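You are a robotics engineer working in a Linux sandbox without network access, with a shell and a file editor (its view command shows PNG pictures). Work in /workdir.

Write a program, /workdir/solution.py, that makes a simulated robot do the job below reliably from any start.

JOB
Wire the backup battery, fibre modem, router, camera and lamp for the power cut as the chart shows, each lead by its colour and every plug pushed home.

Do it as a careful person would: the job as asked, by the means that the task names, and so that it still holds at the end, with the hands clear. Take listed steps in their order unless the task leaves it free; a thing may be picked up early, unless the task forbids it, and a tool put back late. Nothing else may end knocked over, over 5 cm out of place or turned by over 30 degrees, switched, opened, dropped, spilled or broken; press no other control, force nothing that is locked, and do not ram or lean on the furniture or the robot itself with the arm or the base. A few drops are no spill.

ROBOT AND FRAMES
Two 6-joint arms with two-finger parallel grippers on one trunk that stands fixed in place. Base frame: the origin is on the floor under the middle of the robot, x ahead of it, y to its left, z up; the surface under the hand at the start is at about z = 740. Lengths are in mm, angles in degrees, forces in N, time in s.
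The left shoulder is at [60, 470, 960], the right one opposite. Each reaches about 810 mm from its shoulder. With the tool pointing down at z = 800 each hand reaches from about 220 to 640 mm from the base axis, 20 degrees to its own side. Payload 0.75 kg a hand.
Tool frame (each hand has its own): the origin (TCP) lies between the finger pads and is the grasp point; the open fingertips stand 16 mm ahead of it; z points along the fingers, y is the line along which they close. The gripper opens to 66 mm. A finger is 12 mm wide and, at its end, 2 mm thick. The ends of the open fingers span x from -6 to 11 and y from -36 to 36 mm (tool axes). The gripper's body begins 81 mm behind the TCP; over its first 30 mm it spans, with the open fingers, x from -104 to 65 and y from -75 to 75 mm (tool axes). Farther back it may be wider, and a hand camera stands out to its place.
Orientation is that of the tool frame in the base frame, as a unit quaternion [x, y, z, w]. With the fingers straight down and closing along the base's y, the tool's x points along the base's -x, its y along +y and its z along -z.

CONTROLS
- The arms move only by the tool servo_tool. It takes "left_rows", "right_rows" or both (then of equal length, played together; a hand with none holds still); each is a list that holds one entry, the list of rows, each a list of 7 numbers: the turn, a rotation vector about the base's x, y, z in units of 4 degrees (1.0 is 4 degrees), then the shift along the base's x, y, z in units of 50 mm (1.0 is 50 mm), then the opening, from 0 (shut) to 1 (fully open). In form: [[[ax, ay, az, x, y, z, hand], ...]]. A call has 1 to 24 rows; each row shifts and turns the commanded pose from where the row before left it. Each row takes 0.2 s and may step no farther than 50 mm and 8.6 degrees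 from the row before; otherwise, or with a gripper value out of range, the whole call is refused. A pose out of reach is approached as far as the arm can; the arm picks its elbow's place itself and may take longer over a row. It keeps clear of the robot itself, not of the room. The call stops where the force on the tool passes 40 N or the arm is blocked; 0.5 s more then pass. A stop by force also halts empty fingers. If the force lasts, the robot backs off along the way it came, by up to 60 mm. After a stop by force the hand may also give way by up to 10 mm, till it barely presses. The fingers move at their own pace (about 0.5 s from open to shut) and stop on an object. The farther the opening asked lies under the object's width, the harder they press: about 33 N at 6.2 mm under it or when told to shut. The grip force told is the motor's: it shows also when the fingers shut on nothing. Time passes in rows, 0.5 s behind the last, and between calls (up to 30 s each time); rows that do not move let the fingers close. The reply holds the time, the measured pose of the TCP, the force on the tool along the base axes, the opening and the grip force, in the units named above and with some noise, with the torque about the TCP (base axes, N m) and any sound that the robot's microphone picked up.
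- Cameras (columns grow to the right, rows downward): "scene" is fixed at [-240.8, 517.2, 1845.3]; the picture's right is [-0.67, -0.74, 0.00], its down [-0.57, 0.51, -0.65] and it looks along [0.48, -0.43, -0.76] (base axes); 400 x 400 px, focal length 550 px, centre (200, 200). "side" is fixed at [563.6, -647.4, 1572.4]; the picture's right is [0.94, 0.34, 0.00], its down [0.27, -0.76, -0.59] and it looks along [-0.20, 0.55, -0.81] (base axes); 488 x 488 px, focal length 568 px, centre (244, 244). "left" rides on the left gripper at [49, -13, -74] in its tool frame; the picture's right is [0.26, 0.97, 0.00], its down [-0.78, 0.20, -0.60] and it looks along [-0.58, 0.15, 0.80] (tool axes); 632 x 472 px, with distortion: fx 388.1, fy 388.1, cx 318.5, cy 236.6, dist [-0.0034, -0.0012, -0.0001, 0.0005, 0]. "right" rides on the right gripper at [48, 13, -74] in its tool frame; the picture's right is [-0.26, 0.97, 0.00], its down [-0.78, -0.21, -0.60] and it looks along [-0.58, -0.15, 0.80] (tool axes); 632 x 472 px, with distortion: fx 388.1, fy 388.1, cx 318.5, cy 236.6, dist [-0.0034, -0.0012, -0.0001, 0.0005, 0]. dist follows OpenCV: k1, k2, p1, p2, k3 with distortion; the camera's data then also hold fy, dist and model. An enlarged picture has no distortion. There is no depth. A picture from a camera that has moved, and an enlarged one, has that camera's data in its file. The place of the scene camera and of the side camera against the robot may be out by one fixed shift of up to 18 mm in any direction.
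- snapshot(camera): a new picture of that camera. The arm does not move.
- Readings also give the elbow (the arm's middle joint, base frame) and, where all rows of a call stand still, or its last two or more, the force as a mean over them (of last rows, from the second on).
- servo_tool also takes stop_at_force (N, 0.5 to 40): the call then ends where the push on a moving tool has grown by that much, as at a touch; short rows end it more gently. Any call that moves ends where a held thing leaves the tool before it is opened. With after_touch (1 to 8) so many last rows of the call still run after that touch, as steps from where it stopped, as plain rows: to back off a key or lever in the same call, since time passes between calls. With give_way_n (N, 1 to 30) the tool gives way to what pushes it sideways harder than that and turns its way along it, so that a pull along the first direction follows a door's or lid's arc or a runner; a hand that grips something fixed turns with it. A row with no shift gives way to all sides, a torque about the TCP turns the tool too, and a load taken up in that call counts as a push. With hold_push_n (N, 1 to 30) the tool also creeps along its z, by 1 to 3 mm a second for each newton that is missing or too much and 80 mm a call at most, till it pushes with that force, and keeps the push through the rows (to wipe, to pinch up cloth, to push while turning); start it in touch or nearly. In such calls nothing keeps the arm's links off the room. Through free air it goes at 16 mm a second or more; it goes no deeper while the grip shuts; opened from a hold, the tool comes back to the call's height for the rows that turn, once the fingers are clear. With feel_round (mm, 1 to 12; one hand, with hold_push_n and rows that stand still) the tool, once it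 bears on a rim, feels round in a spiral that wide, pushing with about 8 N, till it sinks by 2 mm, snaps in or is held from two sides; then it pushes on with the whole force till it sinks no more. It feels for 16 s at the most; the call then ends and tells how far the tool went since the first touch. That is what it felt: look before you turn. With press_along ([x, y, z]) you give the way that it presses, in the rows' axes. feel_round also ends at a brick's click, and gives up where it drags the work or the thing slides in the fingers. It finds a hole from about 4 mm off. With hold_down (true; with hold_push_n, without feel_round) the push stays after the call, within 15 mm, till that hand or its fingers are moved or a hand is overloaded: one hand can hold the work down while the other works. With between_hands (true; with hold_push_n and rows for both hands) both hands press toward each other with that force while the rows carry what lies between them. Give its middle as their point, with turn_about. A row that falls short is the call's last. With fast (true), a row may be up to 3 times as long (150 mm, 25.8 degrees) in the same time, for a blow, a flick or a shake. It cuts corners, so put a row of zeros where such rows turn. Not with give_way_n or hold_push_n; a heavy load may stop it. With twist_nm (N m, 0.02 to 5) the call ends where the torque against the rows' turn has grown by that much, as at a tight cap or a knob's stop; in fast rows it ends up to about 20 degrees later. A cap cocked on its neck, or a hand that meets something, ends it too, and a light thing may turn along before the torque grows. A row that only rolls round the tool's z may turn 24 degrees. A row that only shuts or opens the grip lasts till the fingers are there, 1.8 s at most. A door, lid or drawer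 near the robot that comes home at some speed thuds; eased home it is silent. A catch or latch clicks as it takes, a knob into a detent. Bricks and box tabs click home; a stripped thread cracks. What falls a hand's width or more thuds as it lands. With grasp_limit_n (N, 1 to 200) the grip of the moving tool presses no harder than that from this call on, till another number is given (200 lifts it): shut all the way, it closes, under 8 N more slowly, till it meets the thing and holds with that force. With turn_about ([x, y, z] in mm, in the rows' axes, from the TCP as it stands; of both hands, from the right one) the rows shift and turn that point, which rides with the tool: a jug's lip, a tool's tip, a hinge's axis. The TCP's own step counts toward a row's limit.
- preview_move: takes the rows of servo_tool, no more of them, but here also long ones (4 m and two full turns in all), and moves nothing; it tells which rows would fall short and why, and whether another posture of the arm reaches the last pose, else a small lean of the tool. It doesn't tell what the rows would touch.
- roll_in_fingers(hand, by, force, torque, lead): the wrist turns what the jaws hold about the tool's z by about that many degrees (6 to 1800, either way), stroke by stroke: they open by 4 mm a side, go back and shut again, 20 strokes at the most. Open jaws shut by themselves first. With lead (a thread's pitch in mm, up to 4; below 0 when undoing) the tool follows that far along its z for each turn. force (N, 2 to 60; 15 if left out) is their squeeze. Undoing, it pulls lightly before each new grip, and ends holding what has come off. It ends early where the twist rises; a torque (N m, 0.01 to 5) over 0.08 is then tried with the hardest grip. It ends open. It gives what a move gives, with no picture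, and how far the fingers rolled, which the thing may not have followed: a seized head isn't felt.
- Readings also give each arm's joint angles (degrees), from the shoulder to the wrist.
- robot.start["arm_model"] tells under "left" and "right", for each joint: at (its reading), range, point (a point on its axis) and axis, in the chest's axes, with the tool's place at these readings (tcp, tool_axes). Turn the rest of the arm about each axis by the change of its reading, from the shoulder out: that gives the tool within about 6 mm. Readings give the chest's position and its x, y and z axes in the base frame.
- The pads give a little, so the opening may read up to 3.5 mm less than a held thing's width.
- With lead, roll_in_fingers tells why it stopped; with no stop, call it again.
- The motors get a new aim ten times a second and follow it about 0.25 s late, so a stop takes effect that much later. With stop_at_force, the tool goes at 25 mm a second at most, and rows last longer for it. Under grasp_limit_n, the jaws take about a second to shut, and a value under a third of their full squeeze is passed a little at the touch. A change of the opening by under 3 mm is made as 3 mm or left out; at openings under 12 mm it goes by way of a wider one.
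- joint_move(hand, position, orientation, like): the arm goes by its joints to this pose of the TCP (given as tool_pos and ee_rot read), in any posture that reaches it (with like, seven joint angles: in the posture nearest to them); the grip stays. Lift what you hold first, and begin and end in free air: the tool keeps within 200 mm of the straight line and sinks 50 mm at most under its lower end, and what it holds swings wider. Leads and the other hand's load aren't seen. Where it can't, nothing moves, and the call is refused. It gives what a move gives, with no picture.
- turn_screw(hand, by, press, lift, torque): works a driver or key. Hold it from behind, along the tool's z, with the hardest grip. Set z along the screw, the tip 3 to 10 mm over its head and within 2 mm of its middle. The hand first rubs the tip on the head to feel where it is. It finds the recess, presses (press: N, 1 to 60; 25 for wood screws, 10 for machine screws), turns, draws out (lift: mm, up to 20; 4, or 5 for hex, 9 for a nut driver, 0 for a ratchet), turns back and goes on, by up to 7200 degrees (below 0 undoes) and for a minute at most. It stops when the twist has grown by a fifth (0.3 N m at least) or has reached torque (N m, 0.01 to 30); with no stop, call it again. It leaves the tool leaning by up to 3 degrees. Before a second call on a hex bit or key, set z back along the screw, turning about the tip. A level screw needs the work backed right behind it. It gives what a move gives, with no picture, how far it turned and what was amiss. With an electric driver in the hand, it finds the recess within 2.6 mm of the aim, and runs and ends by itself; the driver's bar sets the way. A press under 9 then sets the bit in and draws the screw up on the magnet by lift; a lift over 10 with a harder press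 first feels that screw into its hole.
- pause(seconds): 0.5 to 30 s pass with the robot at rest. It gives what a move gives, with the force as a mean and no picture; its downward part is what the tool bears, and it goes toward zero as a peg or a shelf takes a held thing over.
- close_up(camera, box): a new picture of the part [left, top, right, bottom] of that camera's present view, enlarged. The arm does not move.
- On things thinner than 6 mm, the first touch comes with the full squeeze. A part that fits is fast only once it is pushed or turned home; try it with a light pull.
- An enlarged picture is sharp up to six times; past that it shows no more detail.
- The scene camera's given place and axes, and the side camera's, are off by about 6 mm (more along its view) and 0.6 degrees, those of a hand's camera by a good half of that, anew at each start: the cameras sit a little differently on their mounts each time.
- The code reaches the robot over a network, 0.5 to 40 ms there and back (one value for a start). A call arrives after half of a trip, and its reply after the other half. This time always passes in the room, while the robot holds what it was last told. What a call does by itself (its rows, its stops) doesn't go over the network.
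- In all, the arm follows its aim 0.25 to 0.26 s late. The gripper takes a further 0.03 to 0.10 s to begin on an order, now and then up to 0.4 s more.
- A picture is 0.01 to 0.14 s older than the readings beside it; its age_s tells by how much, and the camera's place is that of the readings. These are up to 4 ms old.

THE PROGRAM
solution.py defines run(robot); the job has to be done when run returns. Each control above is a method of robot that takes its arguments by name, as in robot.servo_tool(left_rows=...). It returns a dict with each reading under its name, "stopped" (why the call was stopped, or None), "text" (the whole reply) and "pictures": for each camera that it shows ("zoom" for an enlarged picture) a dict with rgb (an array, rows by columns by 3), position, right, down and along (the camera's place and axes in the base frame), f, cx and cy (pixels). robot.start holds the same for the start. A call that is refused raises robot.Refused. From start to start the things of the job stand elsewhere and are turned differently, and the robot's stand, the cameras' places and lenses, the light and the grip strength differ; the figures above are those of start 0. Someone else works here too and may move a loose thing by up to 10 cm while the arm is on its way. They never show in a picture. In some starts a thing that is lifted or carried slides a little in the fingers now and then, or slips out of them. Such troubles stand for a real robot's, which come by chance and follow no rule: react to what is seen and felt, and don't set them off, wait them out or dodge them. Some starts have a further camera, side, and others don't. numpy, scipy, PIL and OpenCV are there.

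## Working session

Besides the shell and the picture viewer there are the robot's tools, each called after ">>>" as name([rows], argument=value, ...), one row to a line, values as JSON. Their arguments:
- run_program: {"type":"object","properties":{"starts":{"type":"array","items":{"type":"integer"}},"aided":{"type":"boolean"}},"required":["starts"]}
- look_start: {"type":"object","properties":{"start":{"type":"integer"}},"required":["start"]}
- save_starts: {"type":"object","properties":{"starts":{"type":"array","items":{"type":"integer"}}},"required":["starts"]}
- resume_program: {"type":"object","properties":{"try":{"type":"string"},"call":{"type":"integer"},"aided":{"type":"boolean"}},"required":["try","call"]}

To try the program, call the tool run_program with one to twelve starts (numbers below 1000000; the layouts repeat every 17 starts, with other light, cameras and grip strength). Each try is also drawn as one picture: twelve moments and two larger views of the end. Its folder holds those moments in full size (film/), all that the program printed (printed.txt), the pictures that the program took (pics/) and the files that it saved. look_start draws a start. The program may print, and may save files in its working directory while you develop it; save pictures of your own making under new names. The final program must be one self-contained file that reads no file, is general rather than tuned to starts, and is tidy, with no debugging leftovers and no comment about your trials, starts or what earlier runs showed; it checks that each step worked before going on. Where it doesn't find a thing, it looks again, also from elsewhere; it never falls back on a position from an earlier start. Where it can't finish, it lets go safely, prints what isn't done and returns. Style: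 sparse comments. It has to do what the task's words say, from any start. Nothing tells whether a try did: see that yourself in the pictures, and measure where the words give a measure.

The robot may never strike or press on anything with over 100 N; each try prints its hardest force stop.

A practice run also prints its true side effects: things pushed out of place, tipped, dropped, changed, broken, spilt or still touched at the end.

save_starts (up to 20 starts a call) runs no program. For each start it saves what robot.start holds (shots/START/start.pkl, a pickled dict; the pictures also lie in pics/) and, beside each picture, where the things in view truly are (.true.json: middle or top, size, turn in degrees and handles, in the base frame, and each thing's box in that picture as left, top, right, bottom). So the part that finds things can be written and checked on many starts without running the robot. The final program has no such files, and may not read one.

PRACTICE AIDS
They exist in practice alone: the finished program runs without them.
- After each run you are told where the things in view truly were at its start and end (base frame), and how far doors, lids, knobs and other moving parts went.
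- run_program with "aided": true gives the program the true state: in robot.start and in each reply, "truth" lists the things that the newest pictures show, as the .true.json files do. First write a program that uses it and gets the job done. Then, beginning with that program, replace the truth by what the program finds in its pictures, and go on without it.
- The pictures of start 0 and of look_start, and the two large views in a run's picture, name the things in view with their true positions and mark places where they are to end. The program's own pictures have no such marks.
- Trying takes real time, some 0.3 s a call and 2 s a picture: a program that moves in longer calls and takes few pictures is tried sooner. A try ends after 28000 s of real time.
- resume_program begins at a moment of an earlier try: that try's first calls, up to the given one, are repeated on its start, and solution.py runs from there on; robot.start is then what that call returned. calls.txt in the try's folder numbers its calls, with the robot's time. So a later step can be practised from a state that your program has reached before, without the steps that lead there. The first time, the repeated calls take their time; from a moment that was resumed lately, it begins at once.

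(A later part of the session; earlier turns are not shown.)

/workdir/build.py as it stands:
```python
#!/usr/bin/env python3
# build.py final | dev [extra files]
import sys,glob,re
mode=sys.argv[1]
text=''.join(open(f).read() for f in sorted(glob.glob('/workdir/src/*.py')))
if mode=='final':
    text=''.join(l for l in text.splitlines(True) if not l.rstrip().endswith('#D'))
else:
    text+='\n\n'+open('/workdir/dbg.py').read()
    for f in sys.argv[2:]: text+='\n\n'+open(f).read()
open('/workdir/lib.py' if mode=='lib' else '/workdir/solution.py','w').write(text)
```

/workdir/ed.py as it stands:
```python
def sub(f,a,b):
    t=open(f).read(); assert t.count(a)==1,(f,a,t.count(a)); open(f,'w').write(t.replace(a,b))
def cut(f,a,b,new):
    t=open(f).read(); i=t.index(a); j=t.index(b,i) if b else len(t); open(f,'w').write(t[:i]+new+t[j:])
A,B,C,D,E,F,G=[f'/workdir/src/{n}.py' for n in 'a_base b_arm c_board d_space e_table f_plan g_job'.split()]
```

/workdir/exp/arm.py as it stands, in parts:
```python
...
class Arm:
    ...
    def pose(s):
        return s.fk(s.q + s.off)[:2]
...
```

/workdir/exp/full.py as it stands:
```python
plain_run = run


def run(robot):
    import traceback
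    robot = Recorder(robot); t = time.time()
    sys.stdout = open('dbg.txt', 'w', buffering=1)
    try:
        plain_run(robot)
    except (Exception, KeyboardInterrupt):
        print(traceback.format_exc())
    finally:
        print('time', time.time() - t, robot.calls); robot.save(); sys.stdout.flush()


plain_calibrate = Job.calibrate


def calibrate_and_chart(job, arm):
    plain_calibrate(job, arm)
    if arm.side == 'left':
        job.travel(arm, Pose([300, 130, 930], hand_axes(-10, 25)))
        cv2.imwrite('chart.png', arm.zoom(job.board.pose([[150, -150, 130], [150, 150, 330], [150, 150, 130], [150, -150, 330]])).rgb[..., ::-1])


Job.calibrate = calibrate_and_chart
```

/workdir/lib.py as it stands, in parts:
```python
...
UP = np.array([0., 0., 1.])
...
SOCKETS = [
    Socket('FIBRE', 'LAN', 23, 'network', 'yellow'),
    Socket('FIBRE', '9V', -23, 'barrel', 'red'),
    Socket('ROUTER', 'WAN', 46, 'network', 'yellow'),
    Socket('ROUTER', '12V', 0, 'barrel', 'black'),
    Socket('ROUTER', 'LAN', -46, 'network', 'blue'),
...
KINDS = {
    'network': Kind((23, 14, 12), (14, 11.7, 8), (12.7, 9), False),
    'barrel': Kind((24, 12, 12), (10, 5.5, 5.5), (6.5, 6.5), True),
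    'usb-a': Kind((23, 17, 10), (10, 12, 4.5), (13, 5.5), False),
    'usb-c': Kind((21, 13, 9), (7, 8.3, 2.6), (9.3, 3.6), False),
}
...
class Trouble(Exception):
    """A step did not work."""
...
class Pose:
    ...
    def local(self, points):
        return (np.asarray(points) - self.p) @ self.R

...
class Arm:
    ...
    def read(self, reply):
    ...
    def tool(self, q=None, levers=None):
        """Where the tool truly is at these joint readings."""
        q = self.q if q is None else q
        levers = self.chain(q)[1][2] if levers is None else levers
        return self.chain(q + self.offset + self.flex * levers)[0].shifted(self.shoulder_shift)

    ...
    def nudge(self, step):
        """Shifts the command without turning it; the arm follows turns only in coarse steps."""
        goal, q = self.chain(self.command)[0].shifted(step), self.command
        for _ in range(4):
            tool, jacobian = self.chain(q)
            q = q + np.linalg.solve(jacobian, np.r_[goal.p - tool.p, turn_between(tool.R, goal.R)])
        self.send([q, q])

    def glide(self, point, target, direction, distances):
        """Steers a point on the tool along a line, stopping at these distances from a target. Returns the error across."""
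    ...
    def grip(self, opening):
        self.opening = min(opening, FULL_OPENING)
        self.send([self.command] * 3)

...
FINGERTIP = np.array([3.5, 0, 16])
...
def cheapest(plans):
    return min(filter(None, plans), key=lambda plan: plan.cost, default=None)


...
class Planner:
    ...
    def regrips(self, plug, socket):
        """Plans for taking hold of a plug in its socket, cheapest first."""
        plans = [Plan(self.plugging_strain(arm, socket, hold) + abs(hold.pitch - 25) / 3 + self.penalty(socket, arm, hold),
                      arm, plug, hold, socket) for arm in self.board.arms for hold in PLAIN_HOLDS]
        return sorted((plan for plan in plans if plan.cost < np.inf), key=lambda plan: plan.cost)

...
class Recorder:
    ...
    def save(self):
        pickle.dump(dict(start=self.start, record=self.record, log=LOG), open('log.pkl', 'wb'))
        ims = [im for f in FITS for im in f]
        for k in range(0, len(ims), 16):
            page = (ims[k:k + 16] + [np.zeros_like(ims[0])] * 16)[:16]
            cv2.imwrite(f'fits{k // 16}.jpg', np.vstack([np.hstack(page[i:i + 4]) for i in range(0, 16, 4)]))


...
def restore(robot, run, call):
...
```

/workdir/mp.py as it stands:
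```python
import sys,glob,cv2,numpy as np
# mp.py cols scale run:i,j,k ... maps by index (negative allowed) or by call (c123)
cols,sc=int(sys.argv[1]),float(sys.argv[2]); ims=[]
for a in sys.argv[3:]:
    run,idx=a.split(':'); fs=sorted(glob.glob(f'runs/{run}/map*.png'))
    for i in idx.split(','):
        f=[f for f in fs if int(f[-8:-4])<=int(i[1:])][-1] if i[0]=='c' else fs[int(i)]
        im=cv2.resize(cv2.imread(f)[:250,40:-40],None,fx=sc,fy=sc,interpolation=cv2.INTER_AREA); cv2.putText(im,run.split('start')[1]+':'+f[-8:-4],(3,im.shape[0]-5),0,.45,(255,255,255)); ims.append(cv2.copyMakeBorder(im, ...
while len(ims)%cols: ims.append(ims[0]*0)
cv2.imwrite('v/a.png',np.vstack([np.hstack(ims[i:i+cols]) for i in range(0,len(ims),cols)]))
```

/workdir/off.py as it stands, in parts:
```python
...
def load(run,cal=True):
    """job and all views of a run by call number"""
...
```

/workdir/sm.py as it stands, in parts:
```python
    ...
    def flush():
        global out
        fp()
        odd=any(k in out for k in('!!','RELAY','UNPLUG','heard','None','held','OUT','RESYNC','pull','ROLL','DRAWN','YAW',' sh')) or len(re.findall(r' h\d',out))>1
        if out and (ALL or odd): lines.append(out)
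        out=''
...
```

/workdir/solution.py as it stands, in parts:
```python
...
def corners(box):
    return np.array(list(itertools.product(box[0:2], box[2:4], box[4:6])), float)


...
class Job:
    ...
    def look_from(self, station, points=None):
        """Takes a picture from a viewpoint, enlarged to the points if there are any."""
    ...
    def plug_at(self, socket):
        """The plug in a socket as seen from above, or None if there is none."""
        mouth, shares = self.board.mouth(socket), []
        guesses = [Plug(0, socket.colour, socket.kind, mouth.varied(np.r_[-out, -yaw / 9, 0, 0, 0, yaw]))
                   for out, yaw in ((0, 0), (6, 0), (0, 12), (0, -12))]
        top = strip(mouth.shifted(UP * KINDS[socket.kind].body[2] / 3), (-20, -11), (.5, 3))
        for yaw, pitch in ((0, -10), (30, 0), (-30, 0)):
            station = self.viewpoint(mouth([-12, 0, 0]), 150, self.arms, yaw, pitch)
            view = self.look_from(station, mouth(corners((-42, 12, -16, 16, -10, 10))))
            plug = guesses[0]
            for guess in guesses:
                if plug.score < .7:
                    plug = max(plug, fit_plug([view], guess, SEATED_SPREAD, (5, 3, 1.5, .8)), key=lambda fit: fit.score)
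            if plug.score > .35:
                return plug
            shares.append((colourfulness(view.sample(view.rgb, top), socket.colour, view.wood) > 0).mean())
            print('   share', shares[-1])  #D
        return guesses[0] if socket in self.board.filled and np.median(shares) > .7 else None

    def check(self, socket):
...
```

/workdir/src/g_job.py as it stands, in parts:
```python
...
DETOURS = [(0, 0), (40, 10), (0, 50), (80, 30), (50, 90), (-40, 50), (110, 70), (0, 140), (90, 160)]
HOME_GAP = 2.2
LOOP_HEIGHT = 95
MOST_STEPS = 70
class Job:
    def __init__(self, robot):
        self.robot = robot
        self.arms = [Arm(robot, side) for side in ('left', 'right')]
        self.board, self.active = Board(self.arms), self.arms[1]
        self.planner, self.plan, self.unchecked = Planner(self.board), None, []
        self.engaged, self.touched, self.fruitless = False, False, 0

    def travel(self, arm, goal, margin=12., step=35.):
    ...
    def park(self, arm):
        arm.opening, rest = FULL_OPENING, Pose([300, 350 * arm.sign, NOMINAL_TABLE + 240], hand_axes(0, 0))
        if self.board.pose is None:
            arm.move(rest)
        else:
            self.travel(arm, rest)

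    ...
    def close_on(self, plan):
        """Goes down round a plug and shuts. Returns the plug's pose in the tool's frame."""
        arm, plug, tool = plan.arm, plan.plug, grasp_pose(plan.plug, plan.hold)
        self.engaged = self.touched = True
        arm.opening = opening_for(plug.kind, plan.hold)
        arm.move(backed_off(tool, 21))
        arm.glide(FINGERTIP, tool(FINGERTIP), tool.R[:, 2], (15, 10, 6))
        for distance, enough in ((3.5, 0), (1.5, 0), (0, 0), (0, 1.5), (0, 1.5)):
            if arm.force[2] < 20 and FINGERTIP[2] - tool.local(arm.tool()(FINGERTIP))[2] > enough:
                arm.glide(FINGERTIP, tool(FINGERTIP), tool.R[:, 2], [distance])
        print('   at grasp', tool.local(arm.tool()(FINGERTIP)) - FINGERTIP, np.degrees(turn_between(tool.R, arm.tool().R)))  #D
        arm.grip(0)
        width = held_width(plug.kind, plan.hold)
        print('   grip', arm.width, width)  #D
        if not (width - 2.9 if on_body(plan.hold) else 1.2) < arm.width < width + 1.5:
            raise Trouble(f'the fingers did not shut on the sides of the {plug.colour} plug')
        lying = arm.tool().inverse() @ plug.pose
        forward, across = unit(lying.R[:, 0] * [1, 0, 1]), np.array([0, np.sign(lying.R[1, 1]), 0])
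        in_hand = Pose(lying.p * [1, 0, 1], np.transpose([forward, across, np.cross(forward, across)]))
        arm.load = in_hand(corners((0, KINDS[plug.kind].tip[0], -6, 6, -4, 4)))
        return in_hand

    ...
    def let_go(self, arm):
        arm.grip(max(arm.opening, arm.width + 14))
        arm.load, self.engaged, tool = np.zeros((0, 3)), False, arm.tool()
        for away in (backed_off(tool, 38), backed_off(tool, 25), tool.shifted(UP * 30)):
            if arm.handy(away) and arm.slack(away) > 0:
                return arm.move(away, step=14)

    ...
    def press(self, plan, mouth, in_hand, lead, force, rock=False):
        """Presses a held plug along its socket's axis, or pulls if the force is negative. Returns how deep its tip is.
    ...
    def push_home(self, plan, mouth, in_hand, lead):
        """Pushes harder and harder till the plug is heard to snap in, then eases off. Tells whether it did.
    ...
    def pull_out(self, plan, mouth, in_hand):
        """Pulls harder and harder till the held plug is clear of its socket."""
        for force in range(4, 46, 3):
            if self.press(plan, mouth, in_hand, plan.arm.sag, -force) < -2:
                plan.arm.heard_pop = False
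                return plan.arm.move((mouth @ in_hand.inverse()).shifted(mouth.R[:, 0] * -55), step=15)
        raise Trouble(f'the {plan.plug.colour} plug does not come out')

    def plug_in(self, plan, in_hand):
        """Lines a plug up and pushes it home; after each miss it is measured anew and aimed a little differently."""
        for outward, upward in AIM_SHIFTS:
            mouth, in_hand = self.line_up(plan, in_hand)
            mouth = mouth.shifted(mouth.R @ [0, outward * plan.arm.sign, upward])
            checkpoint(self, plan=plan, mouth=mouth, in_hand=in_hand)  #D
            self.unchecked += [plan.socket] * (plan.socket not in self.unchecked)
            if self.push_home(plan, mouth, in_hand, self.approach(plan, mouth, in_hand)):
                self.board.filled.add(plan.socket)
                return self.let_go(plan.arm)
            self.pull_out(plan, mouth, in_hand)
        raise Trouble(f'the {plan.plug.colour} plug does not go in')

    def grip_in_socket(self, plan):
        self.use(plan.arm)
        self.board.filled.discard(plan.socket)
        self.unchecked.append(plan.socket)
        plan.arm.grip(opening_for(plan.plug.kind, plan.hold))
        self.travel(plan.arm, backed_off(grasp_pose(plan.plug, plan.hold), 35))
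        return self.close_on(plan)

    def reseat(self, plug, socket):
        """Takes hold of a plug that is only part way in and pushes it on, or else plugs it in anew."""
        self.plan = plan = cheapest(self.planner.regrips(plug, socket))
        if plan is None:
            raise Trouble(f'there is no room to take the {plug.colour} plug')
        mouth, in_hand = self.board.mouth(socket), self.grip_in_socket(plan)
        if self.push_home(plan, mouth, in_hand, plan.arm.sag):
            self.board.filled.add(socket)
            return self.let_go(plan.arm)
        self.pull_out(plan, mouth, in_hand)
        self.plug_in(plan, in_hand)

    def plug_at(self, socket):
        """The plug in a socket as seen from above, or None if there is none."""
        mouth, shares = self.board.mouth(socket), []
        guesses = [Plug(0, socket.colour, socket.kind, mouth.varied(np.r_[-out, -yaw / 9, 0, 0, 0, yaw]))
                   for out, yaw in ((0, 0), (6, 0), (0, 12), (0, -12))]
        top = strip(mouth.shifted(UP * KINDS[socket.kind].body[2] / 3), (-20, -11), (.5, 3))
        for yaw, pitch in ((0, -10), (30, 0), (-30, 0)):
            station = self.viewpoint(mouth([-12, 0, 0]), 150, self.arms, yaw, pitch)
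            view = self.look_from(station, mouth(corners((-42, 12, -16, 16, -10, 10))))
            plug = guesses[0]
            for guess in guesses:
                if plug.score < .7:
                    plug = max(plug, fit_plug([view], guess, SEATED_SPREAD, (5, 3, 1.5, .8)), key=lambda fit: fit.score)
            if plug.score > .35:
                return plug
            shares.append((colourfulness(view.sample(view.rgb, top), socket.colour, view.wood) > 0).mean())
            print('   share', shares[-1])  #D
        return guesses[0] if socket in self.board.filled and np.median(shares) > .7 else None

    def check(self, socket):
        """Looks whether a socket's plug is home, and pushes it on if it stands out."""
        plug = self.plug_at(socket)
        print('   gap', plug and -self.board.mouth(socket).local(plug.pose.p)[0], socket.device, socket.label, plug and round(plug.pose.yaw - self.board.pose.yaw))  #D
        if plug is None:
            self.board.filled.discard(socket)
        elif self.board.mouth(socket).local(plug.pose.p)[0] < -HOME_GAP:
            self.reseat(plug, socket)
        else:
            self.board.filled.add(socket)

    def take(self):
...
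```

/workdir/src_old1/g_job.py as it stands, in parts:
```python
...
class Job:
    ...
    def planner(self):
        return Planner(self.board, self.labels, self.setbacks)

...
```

```bash
cd /workdir && cat > t83.py <<'E'
import re,glob,numpy as np
def nums(s): return [float(x) for x in re.findall(r'-?\d+\.?\d*(?:e-?\d+)?',s)]
rows=[]
for f in sorted(glob.glob('runs/0[67][712]_start*/dbg.txt')):
    if f[5:8] not in('067','071','072'): continue
    kind=None; cur=None
    for l in open(f):
        if l.startswith('PLAN'): kind=re.search(r"kind='([^']*)'",l).group(1); call=l.split()[1]; pitch=nums(l.split(') ',1)[1])[2]; cur=None; z=None; first=True
        elif 'at grasp' in l: g=nums(l)[2]
        elif 'plug at' in l: z=nums(l.split('in hand')[1])
        elif l.startswith('   held') and kind and z and first:
            n=nums(l); cur=dict(run=f[5:-8],call=call,kind=kind,g=g,z=z[2],dz=n[3],pitch=n[5],F=0,snap=False); rows.append(cur); first=False
        elif l.startswith('   held'): cur=None
        elif l.startswith('   push') and cur: cur['F']=max(cur['F'],nums(l)[0])
        elif 'heard: snap' in l and cur: cur['snap']=True
for kind in('barrel','network','usb-a','usb-c'):
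    r=[x for x in rows if x['kind']==kind]; print(kind,len(r),'F pct',np.percentile([x['F'] for x in r],[50,90,99]),'g pct',np.percentile([x['g'] for x in r],[0,2,10,50]))
    for x in r:
        if x['g']<-1.8 or x['F']>20: print('  ',x)
E
python3 t83.py
```

```text
barrel 152 F pct [20.   33.   39.92] g pct [-3.91   -1.8594 -1.037  -0.32  ]
   {'run': '067_start78', 'call': '348', 'kind': 'barrel', 'g': -0.98, 'z': 21.88, 'dz': 0.7, 'pitch': -0.74, 'F': 24.0, 'snap': True}
   {'run': '067_start78', 'call': '420', 'kind': 'barrel', 'g': -1.28, 'z': 19.89, 'dz': -0.07, 'pitch': 2.03, 'F': 27.0, 'snap': True}
   {'run': '067_start78', 'call': '744', 'kind': 'barrel', 'g': 0.54, 'z': 17.46, 'dz': 0.16, 'pitch': -0.92, 'F': 24.0, 'snap': True}
   {'run': '067_start78', 'call': '811', 'kind': 'barrel', 'g': 0.35, 'z': 17.9, 'dz': -0.49, 'pitch': 1.99, 'F': 33.0, 'snap': True}
   {'run': '067_start79', 'call': '948', 'kind': 'barrel', 'g': -0.69, 'z': 16.97, 'dz': -0.04, 'pitch': -0.17, 'F': 24.0, 'snap': True}
   {'run': '067_start79', 'call': '1057', 'kind': 'barrel', 'g': -0.5, 'z': 18.41, 'dz': -0.48, 'pitch': 2.27, 'F': 44.0, 'snap': False}
   {'run': '067_start80', 'call': '754', 'kind': 'barrel', 'g': -0.98, 'z': 21.04, 'dz': -0.32, 'pitch': 2.01, 'F': 33.0, 'snap': True}
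   {'run': '067_start80', 'call': '978', 'kind': 'barrel', 'g': -0.44, 'z': 19.01, 'dz': -0.06, 'pitch': 0.22, 'F': 24.0, 'snap': True}
   {'run': '067_start81', 'call': '452', 'kind': 'barrel', 'g': 0.02, 'z': 18.17, 'dz': -0.18, 'pitch': 0.01, 'F': 30.0, 'snap': True}
   {'run': '067_start82', 'call': '721', 'kind': 'barrel', 'g': -0.17, 'z': 18.36, 'dz': -0.86, 'pitch': 1.69, 'F': 24.0, 'snap': True}
   {'run': '067_start82', 'call': '780', 'kind': 'barrel', 'g': 0.17, 'z': 17.91, 'dz': 0.03, 'pitch': 0.46, 'F': 24.0, 'snap': True}
   {'run': '067_start83', 'call': '467', 'kind': 'barrel', 'g': -0.45, 'z': 18.69, 'dz': -0.93, 'pitch': 1.46, 'F': 30.0, 'snap': True}
   {'run': '067_start83', 'call': '821', 'kind': 'barrel', 'g': -1.45, 'z': 18.45, 'dz': -0.12, 'pitch': 0.89, 'F': 24.0, 'snap': True}
   {'run': '067_start86', 'call': '250', 'kind': 'barrel', 'g': -0.14, 'z': 18.35, 'dz': -0.52, 'pitch': 1.07, 'F': 33.0, 'snap': True}
   {'run': '067_start86', 'call': '312', 'kind': 'barrel', 'g': -0.37, 'z': 18.22, 'dz': 0.18, 'pitch': -1.0, 'F': 33.0, 'snap': True}
   {'run': '067_start86', 'call': '645', 'kind': 'barrel', 'g': -0.21, 'z': 18.66, 'dz': -0.47, 'pitch': 3.34, 'F': 30.0, 'snap': True}
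   {'run': '067_start87', 'call': '1007', 'kind': 'barrel', 'g': -0.27, 'z': 18.15, 'dz': 0.47, 'pitch': -1.28, 'F': 24.0, 'snap': True}
   {'run': '067_start88', 'call': '347', 'kind': 'barrel', 'g': -3.91, 'z': 22.28, 'dz': 0.82, 'pitch': 0.57, 'F': 33.0, 'snap': True}
   {'run': '067_start88', 'call': '840', 'kind': 'barrel', 'g': 0.02, 'z': 17.91, 'dz': -0.75, 'pitch': 1.98, 'F': 36.0, 'snap': True}
   {'run': '067_start88', 'call': '911', 'kind': 'barrel', 'g': 0.37, 'z': 17.85, 'dz': -0.06, 'pitch': 1.95, 'F': 33.0, 'snap': True}
   {'run': '067_start89', 'call': '136', 'kind': 'barrel', 'g': -1.31, 'z': 18.16, 'dz': 0.03, 'pitch': -0.34, 'F': 24.0, 'snap': True}
   {'run': '067_start89', 'call': '1163', 'kind': 'barrel', 'g': -0.47, 'z': 18.59, 'dz': -0.51, 'pitch': 1.5, 'F': 30.0, 'snap': True}
   {'run': '071_start100', 'call': '575', 'kind': 'barrel', 'g': -0.76, 'z': 17.94, 'dz': -0.33, 'pitch': 1.35, 'F': 27.0, 'snap': True}
   {'run': '071_start100', 'call': '642', 'kind': 'barrel', 'g': -0.78, 'z': 18.0, 'dz': 0.03, 'pitch': -0.24, 'F': 24.0, 'snap': True}
   {'run': '071_start101', 'call': '711', 'kind': 'barrel', 'g': -0.38, 'z': 18.68, 'dz': -0.57, 'pitch': 1.52, 'F': 30.0, 'snap': True}
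   {'run': '071_start90', 'call': '770', 'kind': 'barrel', 'g': -0.33, 'z': 18.91, 'dz': -0.86, 'pitch': 3.39, 'F': 33.0, 'snap': True}
   {'run': '071_start90', 'call': '834', 'kind': 'barrel', 'g': -1.86, 'z': 20.32, 'dz': -0.48, 'pitch': 0.69, 'F': 16.0, 'snap': True}
   {'run': '071_start91', 'call': '667', 'kind': 'barrel', 'g': -0.42, 'z': 18.99, 'dz': -0.04, 'pitch': 0.8, 'F': 24.0, 'snap': True}
   {'run': '071_start91', 'call': '783', 'kind': 'barrel', 'g': -0.28, 'z': 17.69, 'dz': 0.27, 'pitch': -0.49, 'F': 24.0, 'snap': True}
   {'run': '071_start91', 'call': '855', 'kind': 'barrel', 'g': -0.54, 'z': 18.31, 'dz': 0.49, 'pitch': -2.19, 'F': 27.0, 'snap': True}
   {'run': '071_start91', 'call': '1081', 'kind': 'barrel', 'g': -0.94, 'z': 19.37, 'dz': -0.22, 'pitch': 2.1, 'F': 27.0, 'snap': True}
   {'run': '071_start92', 'call': '824', 'kind': 'barrel', 'g': 0.56, 'z': 17.72, 'dz': -0.36, 'pitch': 0.77, 'F': 27.0, 'snap': True}
   {'run': '071_start93', 'call': '682', 'kind': 'barrel', 'g': -0.07, 'z': 18.39, 'dz': -0.47, 'pitch': 2.18, 'F': 24.0, 'snap': True}
   {'run': '071_start93', 'call': '818', 'kind': 'barrel', 'g': -0.68, 'z': 18.95, 'dz': -0.85, 'pitch': 1.94, 'F': 30.0, 'snap': True}
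   {'run': '071_start93', 'call': '881', 'kind': 'barrel', 'g': -0.62, 'z': 20.27, 'dz': 0.11, 'pitch': 2.77, 'F': 27.0, 'snap': True}
   {'run': '071_start94', 'call': '628', 'kind': 'barrel', 'g': -0.33, 'z': 18.06, 'dz': -0.26, 'pitch': -1.31, 'F': 33.0, 'snap': True}
   {'run': '071_start95', 'call': '433', 'kind': 'barrel', 'g': 0.33, 'z': 18.13, 'dz': -0.33, 'pitch': 1.84, 'F': 24.0, 'snap': True}
   {'run': '071_start95', 'call': '493', 'kind': 'barrel', 'g': -0.63, 'z': 24.87, 'dz': -0.19, 'pitch': 0.78, 'F': 24.0, 'snap': True}
   {'run': '071_start95', 'call': '779', 'kind': 'barrel', 'g': -0.02, 'z': 18.44, 'dz': -0.4, 'pitch': 2.1, 'F': 33.0, 'snap': True}
   {'run': '071_start96', 'call': '671', 'kind': 'barrel', 'g': -0.36, 'z': 18.69, 'dz': -0.11, 'pitch': 0.38, 'F': 27.0, 'snap': True}
   {'run': '071_start97', 'call': '702', 'kind': 'barrel', 'g': 0.31, 'z': 17.64, 'dz': -0.36, 'pitch': 1.2, 'F': 24.0, 'snap': True}
   {'run': '071_start97', 'call': '940', 'kind': 'barrel', 'g': -1.49, 'z': 19.83, 'dz': 1.62, 'pitch': -6.43, 'F': 36.0, 'snap': True}
   {'run': '071_start98', 'call': '567', 'kind': 'barrel', 'g': -0.55, 'z': 18.8, 'dz': -0.26, 'pitch': 0.8, 'F': 30.0, 'snap': True}
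   {'run': '071_start98', 'call': '998', 'kind': 'barrel', 'g': 0.79, 'z': 17.49, 'dz': -0.8, 'pitch': 1.96, 'F': 24.0, 'snap': True}
   {'run': '071_start98', 'call': '1095', 'kind': 'barrel', 'g': -0.73, 'z': 18.85, 'dz': 0.34, 'pitch': -0.97, 'F': 33.0, 'snap': True}
   {'run': '071_start99', 'call': '694', 'kind': 'barrel', 'g': 0.12, 'z': 18.19, 'dz': -0.47, 'pitch': 1.5, 'F': 36.0, 'snap': True}
   {'run': '072_start102', 'call': '968', 'kind': 'barrel', 'g': 0.84, 'z': 16.08, 'dz': -1.53, 'pitch': 2.16, 'F': 30.0, 'snap': True}
   {'run': '072_start104', 'call': '1063', 'kind': 'barrel', 'g': -1.27, 'z': 18.99, 'dz': -0.56, 'pitch': 1.63, 'F': 30.0, 'snap': True}
   {'run': '072_start104', 'call': '1126', 'kind': 'barrel', 'g': -0.18, 'z': 18.58, 'dz': -0.55, 'pitch': 2.07, 'F': 24.0, 'snap': True}
   {'run': '072_start105', 'call': '295', 'kind': 'barrel', 'g': -0.21, 'z': 17.41, 'dz': -0.41, 'pitch': 2.72, 'F': 30.0, 'snap': True}
   {'run': '072_start105', 'call': '853', 'kind': 'barrel', 'g': 0.21, 'z': 17.67, 'dz': -0.55, 'pitch': 1.92, 'F': 27.0, 'snap': True}
   {'run': '072_start106', 'call': '133', 'kind': 'barrel', 'g': -0.26, 'z': 18.21, 'dz': -0.18, 'pitch': 0.66, 'F': 24.0, 'snap': True}
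   {'run': '072_start106', 'call': '875', 'kind': 'barrel', 'g': 0.21, 'z': 17.87, 'dz': -0.72, 'pitch': 2.1, 'F': 30.0, 'snap': True}
   {'run': '072_start107', 'call': '696', 'kind': 'barrel', 'g': -3.85, 'z': 21.99, 'dz': 1.91, 'pitch': -9.07, 'F': 44.0, 'snap': False}
   {'run': '072_start107', 'call': '934', 'kind': 'barrel', 'g': 0.31, 'z': 17.78, 'dz': -1.25, 'pitch': 9.29, 'F': 36.0, 'snap': True}
   {'run': '072_start107', 'call': '1047', 'kind': 'barrel', 'g': -1.83, 'z': 19.66, 'dz': -0.46, 'pitch': 3.34, 'F': 24.0, 'snap': True}
   {'run': '072_start107', 'call': '1110', 'kind': 'barrel', 'g': 0.02, 'z': 18.04, 'dz': -1.04, 'pitch': 1.47, 'F': 24.0, 'snap': True}
   {'run': '072_start108', 'call': '943', 'kind': 'barrel', 'g': 0.64, 'z': 17.63, 'dz': 0.42, 'pitch': -1.59, 'F': 24.0, 'snap': True}
   {'run': '072_start109', 'call': '629', 'kind': 'barrel', 'g': 0.85, 'z': 15.51, 'dz': -0.49, 'pitch': 3.94, 'F': 24.0, 'snap': True}
   {'run': '072_start110', 'call': '360', 'kind': 'barrel', 'g': 0.41, 'z': 17.72, 'dz': -0.18, 'pitch': -0.64, 'F': 30.0, 'snap': True}
   {'run': '072_start110', 'call': '528', 'kind': 'barrel', 'g': -0.82, 'z': 19.05, 'dz': -0.21, 'pitch': 0.78, 'F': 24.0, 'snap': True}
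   {'run': '072_start110', 'call': '681', 'kind': 'barrel', 'g': 0.32, 'z': 17.21, 'dz': 0.12, 'pitch': 0.29, 'F': 27.0, 'snap': True}
   {'run': '072_start110', 'call': '742', 'kind': 'barrel', 'g': 0.06, 'z': 17.91, 'dz': 0.01, 'pitch': 0.73, 'F': 27.0, 'snap': True}
   {'run': '072_start111', 'call': '315', 'kind': 'barrel', 'g': -0.89, 'z': 19.28, 'dz': -0.3, 'pitch': 1.65, 'F': 24.0, 'snap': True}
   {'run': '072_start112', 'call': '467', 'kind': 'barrel', 'g': -0.63, 'z': 23.61, 'dz': -0.76, 'pitch': 3.22, 'F': 24.0, 'snap': True}
   {'run': '072_start112', 'call': '959', 'kind': 'barrel', 'g': -0.46, 'z': 18.31, 'dz': -0.37, 'pitch': 2.06, 'F': 33.0, 'snap': True}
   {'run': '072_start113', 'call': '650', 'kind': 'barrel', 'g': -0.03, 'z': 18.37, 'dz': 0.3, 'pitch': -0.81, 'F': 24.0, 'snap': True}
   {'run': '072_start113', 'call': '817', 'kind': 'barrel', 'g': -0.16, 'z': 18.06, 'dz': 0.08, 'pitch': -0.25, 'F': 24.0, 'snap': True}
   {'run': '072_start113', 'call': '976', 'kind': 'barrel', 'g': -0.94, 'z': 18.96, 'dz': 0.1, 'pitch': -0.19, 'F': 24.0, 'snap': True}
   {'run': '072_start113', 'call': '1038', 'kind': 'barrel', 'g': -2.48, 'z': 21.21, 'dz': -0.01, 'pitch': 1.8, 'F': 27.0, 'snap': True}
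network 149 F pct [14.   16.   19.04] g pct [-3.63   -1.7852 -1.25   -0.26  ]
   {'run': '067_start81', 'call': '349', 'kind': 'network', 'g': -1.91, 'z': 20.73, 'dz': 0.09, 'pitch': 1.02, 'F': 12.0, 'snap': True}
   {'run': '072_start111', 'call': '144', 'kind': 'network', 'g': -3.63, 'z': 20.44, 'dz': -0.46, 'pitch': 3.81, 'F': 12.0, 'snap': True}
   {'run': '072_start113', 'call': '1688', 'kind': 'network', 'g': -2.08, 'z': 22.41, 'dz': 0.17, 'pitch': 2.5, 'F': 18.0, 'snap': True}
usb-a 77 F pct [14. 16. 20.] g pct [-2.13   -1.3864 -1.048  -0.26  ]
   {'run': '072_start113', 'call': '386', 'kind': 'usb-a', 'g': -2.13, 'z': 19.4, 'dz': 1.46, 'pitch': -0.98, 'F': 9.0, 'snap': True}
usb-c 76 F pct [12. 14. 17.] g pct [-2.84  -1.475 -1.325 -0.46 ]
   {'run': '067_start88', 'call': '728', 'kind': 'usb-c', 'g': -2.84, 'z': 21.52, 'dz': 1.43, 'pitch': -0.99, 'F': 12.0, 'snap': True}
```

```bash
cd /workdir && cat > t81.py <<'E'
from ed import *
sub(G,"""                arm.glide(FINGERTIP, tool(FINGERTIP), tool.R[:, 2], [distance])
""","""                arm.glide(FINGERTIP, tool(FINGERTIP), tool.R[:, 2], [distance])
        if arm.force[2] > 20:
            print('   eased', arm.force)  #D
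            arm.nudge(UP * (arm.force[2] - 14) / 3)
""")
sub(G,'''        """Lines a plug up and pushes it home; after each miss it is measured anew and aimed a little differently."""
''','''        """Lines a plug up and pushes it home; after each miss it is measured anew and aimed a little differently.
        One that goes most of the way in and does not snap needs a new grip."""
''')
sub(G,'''            self.pull_out(plan, mouth, in_hand)
        raise Trouble(f'the {plan.plug.colour} plug does not go in')''','''            gap = -mouth.local(plan.arm.tool()(in_hand.p))[0]
            self.pull_out(plan, mouth, in_hand)
            if gap < .4 * KINDS[plan.socket.kind].tip[0]:
                break
        raise Trouble(f'the {plan.plug.colour} plug does not go home')''')
E
PYTHONPATH=/workdir python3 t81.py && cat > exp/straight.py <<'E'
def run(robot):
    import traceback, glob
    def last(run): return [l.split() for l in open(f'/workdir/runs/{run}/calls.txt')][-1]
    RUN = min(['072_start109', '072_start110', '071_start100'], key=lambda r: abs(float(last(r)[1]) - robot.start['clock']))
    now = robot.start
    robot = Recorder(robot); sys.stdout = open('dbg.txt', 'w', buffering=1)
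    try:
        ck = max(int(f.split('/ck')[1][:-4]) for f in glob.glob(f'/workdir/runs/{RUN}/ck*.pkl'))
        job, _ = restore(robot, RUN, ck); robot.calls = 0
        log = pickle.load(open(f'/workdir/runs/{RUN}/log.pkl', 'rb'))['log']
        for a in job.arms:
            m = [m for m in log if m[0] == 'move' and m[2] == a.side][-1]
            a.command, a.sag, a.opening, a.load = m[3], m[5], 66., np.zeros((0, 3)); a.read(now)
        job.board.filled = set(SOCKETS); job.engaged = False
        socket = SOCKETS[10]
        for k in range(2):
            plug = job.plug_at(socket); print('before', plug.pose.yaw - job.board.pose.yaw, job.board.mouth(socket).local(plug.pose.p))
            job.plan = plan = cheapest(job.planner.regrips(plug, socket))
            mouth, in_hand = job.board.mouth(socket), job.grip_in_socket(plan)
            for force in (7, 12, 0): job.press(plan, mouth, in_hand, plan.arm.sag, force)
            job.board.filled.add(socket); job.let_go(plan.arm)
        plug = job.plug_at(socket); print('after', plug.pose.yaw - job.board.pose.yaw, job.board.mouth(socket).local(plug.pose.p))
        job.park(job.active)
    except (Exception, KeyboardInterrupt): print(traceback.format_exc()[-600:])
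    finally: robot.save(); sys.stdout.flush()
E
./build.py dev exp/straight.py; tail -1 runs/072_start109/calls.txt runs/072_start110/calls.txt 2>/dev/null || (tail -n1 runs/072_start109/calls.txt; tail -n1 runs/072_start110/calls.txt)
```

```text
1090 1644.0 s servo_tool
1186 1758.7 s servo_tool
```

>>> resume_program(try="072_start109", call=1090)

```text
start 109: the program ran to its end; ended at 1695 s after 38 calls; force stops 0; side effects: none; picture: runs/073_start109/film.png
truly, at the start (base frame, mm): yellow lead middle [419.0, 41.0, 743.0]; yellow plug middle [415.0, 225.0, 746.0], turned 1.0 degrees; yellow plug middle [422.0, -144.0, 746.0], turned -179.0 degrees; white lead middle [334.0, -65.0, 745.0]; white plug middle [383.0, 131.0, 745.0], turned -16.0 degrees; white plug middle [285.0, -258.0, 744.0], turned 167.0 degrees; black lead middle [347.0, 25.0, 745.0]; black plug middle [333.0, 227.0, 746.0], turned 4.0 degrees; black plug middle [361.0, -178.0, 746.0], turned -176.0 degrees; green lead middle [335.0, -205.0, 743.0]; green plug middle [312.0, 16.0, 745.0], turned -6.0 degrees; green plug middle [327.0, -423.0, 744.0], turned 165.0 degrees; red lead middle [377.0, -74.0, 743.0]; red plug middle [322.0, 167.0, 746.0], turned 8.0 degrees; red plug middle [427.0, -318.0, 746.0], turned -167.0 degrees; blue lead middle [266.0, -74.0, 743.0]
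truly, at the end (base frame, mm): yellow lead middle [387.0, 229.0, 761.0]; yellow plug middle [479.0, 298.0, 780.0], turned -91.0 degrees; yellow plug middle [479.0, 161.0, 780.0], turned -90.0 degrees; white lead middle [378.0, -189.0, 763.0]; white plug middle [476.0, -108.0, 780.0], turned -89.0 degrees; white plug middle [477.0, -283.0, 780.0], turned -90.0 degrees; black lead middle [378.0, 20.0, 766.0]; black plug middle [477.0, -62.0, 780.0], turned -90.0 degrees; black plug middle [477.0, 115.0, 780.0], turned -90.0 degrees; green lead middle [372.0, -264.0, 759.0]; green plug middle [477.0, -154.0, 780.0], turned -90.0 degrees; green plug middle [476.0, -378.0, 780.0], turned -91.0 degrees; red lead middle [364.0, 113.0, 758.0]; red plug middle [478.0, -16.0, 780.0], turned -90.0 degrees; red plug middle [476.0, 252.0, 780.0], turned -90.0 degrees; blue lead middle [358.0, -88.0, 760.0]
```

```bash
cd /workdir && grep -v 'fit ' runs/073_start109/dbg.txt | cut -c1-160
```

```text
before -4.760635904491513 [-0.74  0.3   0.03]
   at grasp [-0.46  0.43 -0.26] [ 0.25 -0.23  0.38]
   grip 11.8 13
   push 7 [ 7.13  0.22 -0.17] [-0.49  0.1  -0.18] [-6.5  3.7  2.7] 11.8
   push 12 [ 7.29 -0.04 -0.18] [-0.4   0.11  0.11] [-10.    3.1   3.5] 11.8
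   push 0 [ 7.2   0.15 -0.03] [-0.19  0.11  0.13] [0.6 0.8 2.8] 11.8
before 0.34710111730470866 [-1.03 -0.18  0.13]
   at grasp [0.15 0.42 0.32] [ 0.09 -0.3   0.41]
   grip 11.8 13
   push 7 [6.19 0.3  0.09] [0.09 0.17 0.31] [-9.9 -2.1  0.6] 11.8
   push 12 [6.25 0.12 0.1 ] [-0.15  0.02  0.21] [-17.2  -1.3  -0.5] 11.8
   push 0 [6.12 0.3  0.19] [-0.11  0.11  0.04] [-2.5 -2.2  3.2] 11.8
after 0.19408754471641498 [-0.93 -0.01  0.09]
```

```bash
cd /workdir && cat > t81.py <<'E'
from ed import *
cut(G,"    def reseat(self, plug, socket):","    def plug_at(self, socket):",'''    def reseat(self, plug, socket, home):
        """Takes hold of a plug in its socket and sets it straight. One that is not home is pushed on, or plugged in anew."""
        self.plan = plan = cheapest(self.planner.regrips(plug, socket))
        if plan is None:
            raise Trouble(f'there is no room to take the {plug.colour} plug')
        mouth, in_hand = self.board.mouth(socket), self.grip_in_socket(plan)
        for force in (7, 12, 0) if home else ():
            self.press(plan, mouth, in_hand, plan.arm.sag, force)
        if home or self.push_home(plan, mouth, in_hand, plan.arm.sag):
            self.board.filled.add(socket)
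            return self.let_go(plan.arm)
        self.pull_out(plan, mouth, in_hand)
        self.plug_in(plan, in_hand)

''')
sub(G,'''        """Looks whether a socket's plug is home, and pushes it on if it stands out."""''','''        """Looks whether a socket's plug is home, and mends it if it stands out or leans."""''')
sub(G,'''            self.reseat(plug, socket)
        else:
            self.board.filled.add(socket)
''','''            self.reseat(plug, socket, home=False)
        else:
            self.board.filled.add(socket)
            if abs(plug.pose.yaw - self.board.pose.yaw) > MOST_LEAN and self.straightened[socket] < 2:
                print('   STRAIGHTEN')  #D
                self.straightened[socket] += 1
                self.reseat(plug, socket, home=True)
''')
sub(G,"HOME_GAP = 2.2\n","HOME_GAP, MOST_LEAN = 2.2, 3.6\n")
sub(G,"        self.engaged, self.touched, self.fruitless = False, False, 0\n","        self.engaged, self.touched, self.fruitless, self.straightened = False, False, 0, Counter()\n")
E
PYTHONPATH=/workdir python3 t81.py; sed -n '/PLAN 624/,/PLAN 680/p' runs/072_start112/dbg.txt | grep -v 'fit \|push' | cut -c1-200;  sed -n '/PLAN 1216/,/PLAN 1270/p' runs/072_start113/dbg.txt | grep -v 'fit \|push' | cut -c1-200; python3 mp.py 2 0.85 072_start112:c624,c680 072_start113:c1216,c1270,c490,c545,c880,c916
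```

```text
PLAN 624 Socket(device='LAMP', label='5V', y=0, kind='usb-c', colour='green') 15 right (12, 40, 0, 0.7, 0, 6) None
   at grasp [ 0.28 -0.05  0.1 ] [ 0.27 -0.54 -0.06]
   grip 12.1 13
   plug at [-197.5  -385.48    5.28] in hand [-5.83  0.   22.98]
   held 0.87 [ 0.06  0.01 -0.54] [0.12 1.7  0.48]
   socket [ 0.   -0.12  0.28] 11.7
CHECKPOINT 641
   settled 0.5242548282823926 [-1.12 -0.52  0.03] [ 0.44 -0.07 -0.34]
  NOTE 659 1070.4 None ['heard: snap']
   detour 40 10 0.25 27 10
  NOTE 663 1076.3 None ["right hand out of reach, approached as far as the arm can: row 5 (row 5: the arm can't take that pose from this posture; short by 4.0 mm and 3.0 degrees)"]
TROUBLE 663 the right arm was held up: out of reach
   detour 40 10 0.25 38 38
   resync [ 0.55 -0.48 -0.9   0.14  0.11 -0.02] [-0.01 -0.19 -1.05  0.06  0.56 -0.02] [ 0.01  0.79  0.15 -0.06 -0.56  0.02]
CHECKPOINT 680
   lead green 0 [(0.71, 'usb-a', -109.0, 58.0, 84)]
PLAN 680 Socket(device='LAMP', label='5V', y=0, kind='usb-c', colour='green') 69 right (12, 40, 0, 0.7, 0, 6) UNPLUG [-130.   115.     4.5] [-190.  -360.     4.5]
PLAN 1216 Socket(device='LAMP', label='5V', y=0, kind='usb-c', colour='green') 19 right (12, 35, 0, 0.7, 0, 6) None
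   at grasp [ 0.43  1.73 -1.46] [ 0.35 -0.71  0.88]
   grip 12.0 13
   plug at [-165.   -410.56    6.87] in hand [-6.79  0.   22.99]
   detour 0 50 0 15 38
   held 0.84 [ 0.21  0.01 -0.43] [0.09 3.2  0.54]
   socket [-0.    0.13  0.03] 12.0
CHECKPOINT 1233
   settled 0.8059754454850812 [-1.55 -0.64 -0.5 ] [ 0.32  0.03 -0.11]
  NOTE 1249 1981.0 None ['heard: snap']
   detour 0 50 0.25 28 10
  NOTE 1253 1987.0 None ["right hand out of reach, approached as far as the arm can: row 3 (row 3: the arm can't take that pose from this posture; short by 6.0 mm and 4.0 degrees)"]
TROUBLE 1253 the right arm was held up: out of reach
   resync [-0.05 -0.01 -0.7   0.84 -0.11 -0.66] [-0.03 -0.43 -0.77 -0.03  0.1  -0.01] [ 0.03  1.03 -0.13  0.03 -0.1   0.01]
CHECKPOINT 1270
   lead green 0 [(0.88, 'usb-a', -116.0, 61.0, 90)]
PLAN 1270 Socket(device='LAMP', label='5V', y=0, kind='usb-c', colour='green') 92 right (12, 35, 0, 0.7, 0, 6) UNPLUG [-100.   175.     4.5] [-160.  -300.     4.5]
```

View /workdir/v/a.png

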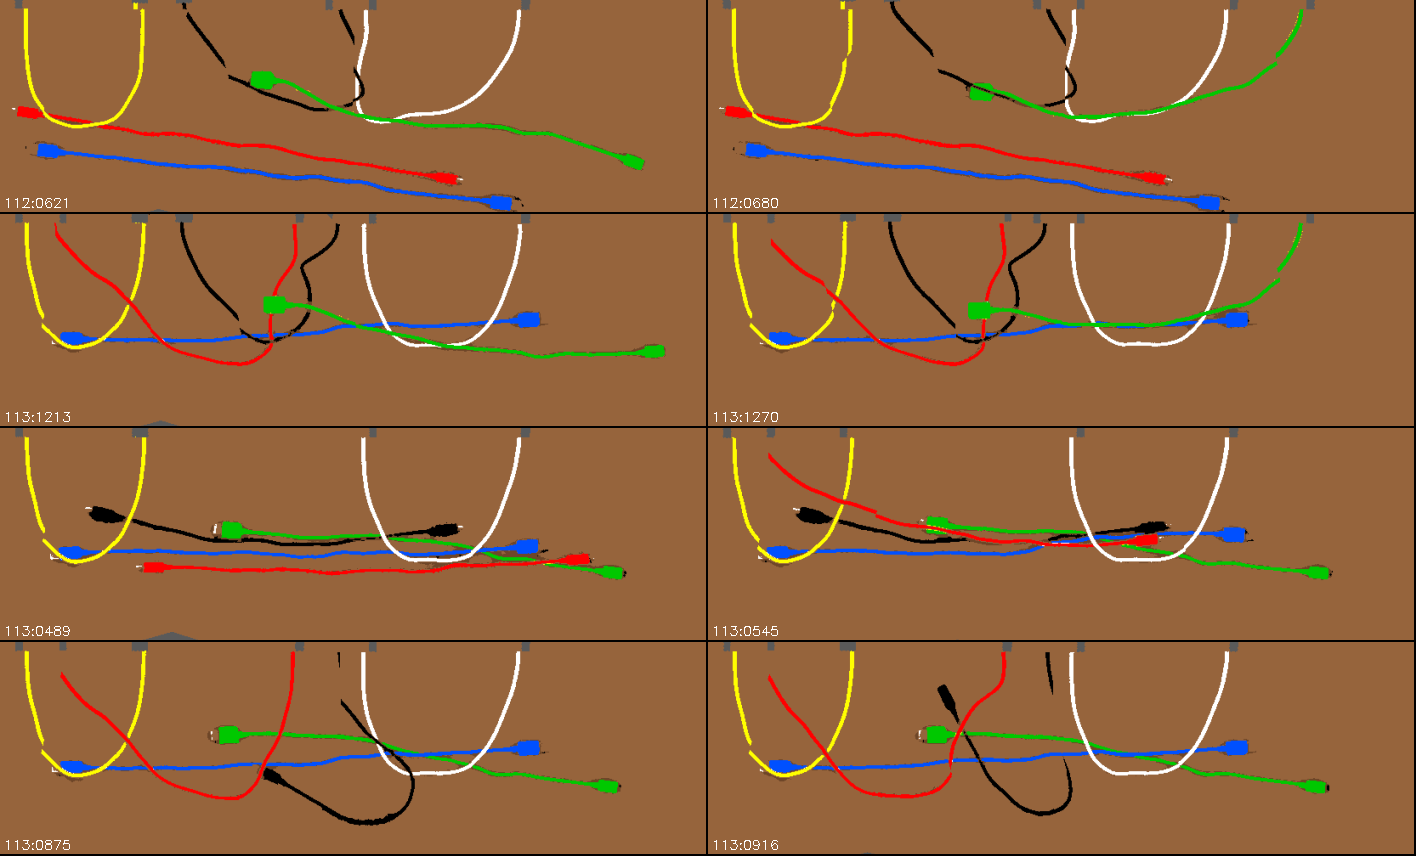

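```bash
cd /workdir && cat > t81.py <<'E'
from ed import *
sub(G,'''            view = self.look_from(station, mouth(corners((-42, 12, -16, 16, -10, 10))))
''','''            try:
                view = self.look_from(station, mouth(corners((-42, 12, -16, 16, -10, 10))))
            except Trouble as trouble:
                print('TROUBLE', self.robot.calls, end=' ')  #D
                print(trouble)
                continue
''')
sub(G,'''        return guesses[0] if socket in self.board.filled and np.median(shares) > .7 else None
''','''        if not shares:
            raise Trouble(f'{socket.device} {socket.label} cannot be looked at')
        return guesses[0] if socket in self.board.filled and np.median(shares) > .7 else None
''')
E
PYTHONPATH=/workdir python3 t81.py; ./build.py final; awk 'length>130' solution.py; python3 -m pyflakes solution.py 2>&1 | head; python3 - <<'E'
import re,ast
t=open('/workdir/solution.py').read(); tree=ast.parse(t)
names=set()
for n in ast.walk(tree):
    if isinstance(n,(ast.FunctionDef,ast.ClassDef)): names.add(n.name)
for n in tree.body:
    if isinstance(n,ast.Assign):
        for x in ast.walk(n.targets[0]):
            if isinstance(x,ast.Name): names.add(x.id)
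    if isinstance(n,(ast.Import,ast.ImportFrom)):
        names|={a.asname or a.name for a in n.names}
print([n for n in names if len(re.findall(r'\b'+n+r'\b',t))<2])
attrs=set(re.findall(r'self\.(\w+)',t))
print([a for a in attrs if len(re.findall(r'\.'+a+r'\b',t))<2 and a not in names])
# unused locals/args
for f in ast.walk(tree):
    if isinstance(f,ast.FunctionDef):
        st={x.id for x in ast.walk(f) if isinstance(x,ast.Name) and isinstance(x.ctx,ast.Store)}|{a.arg for a in f.args.args}
        ld={x.id for x in ast.walk(f) if isinstance(x,ast.Name) and isinstance(x.ctx,ast.Load)}
        u=st-ld-{'_','self'}
        if u: print(f.name,u)
E
wc -l solution.py; ./build.py dev exp/full.py
```

```text
python3.13: No module named pyflakes
['run', '__matmul__', 'minimize', '__call__']
[]
1786 solution.py
```

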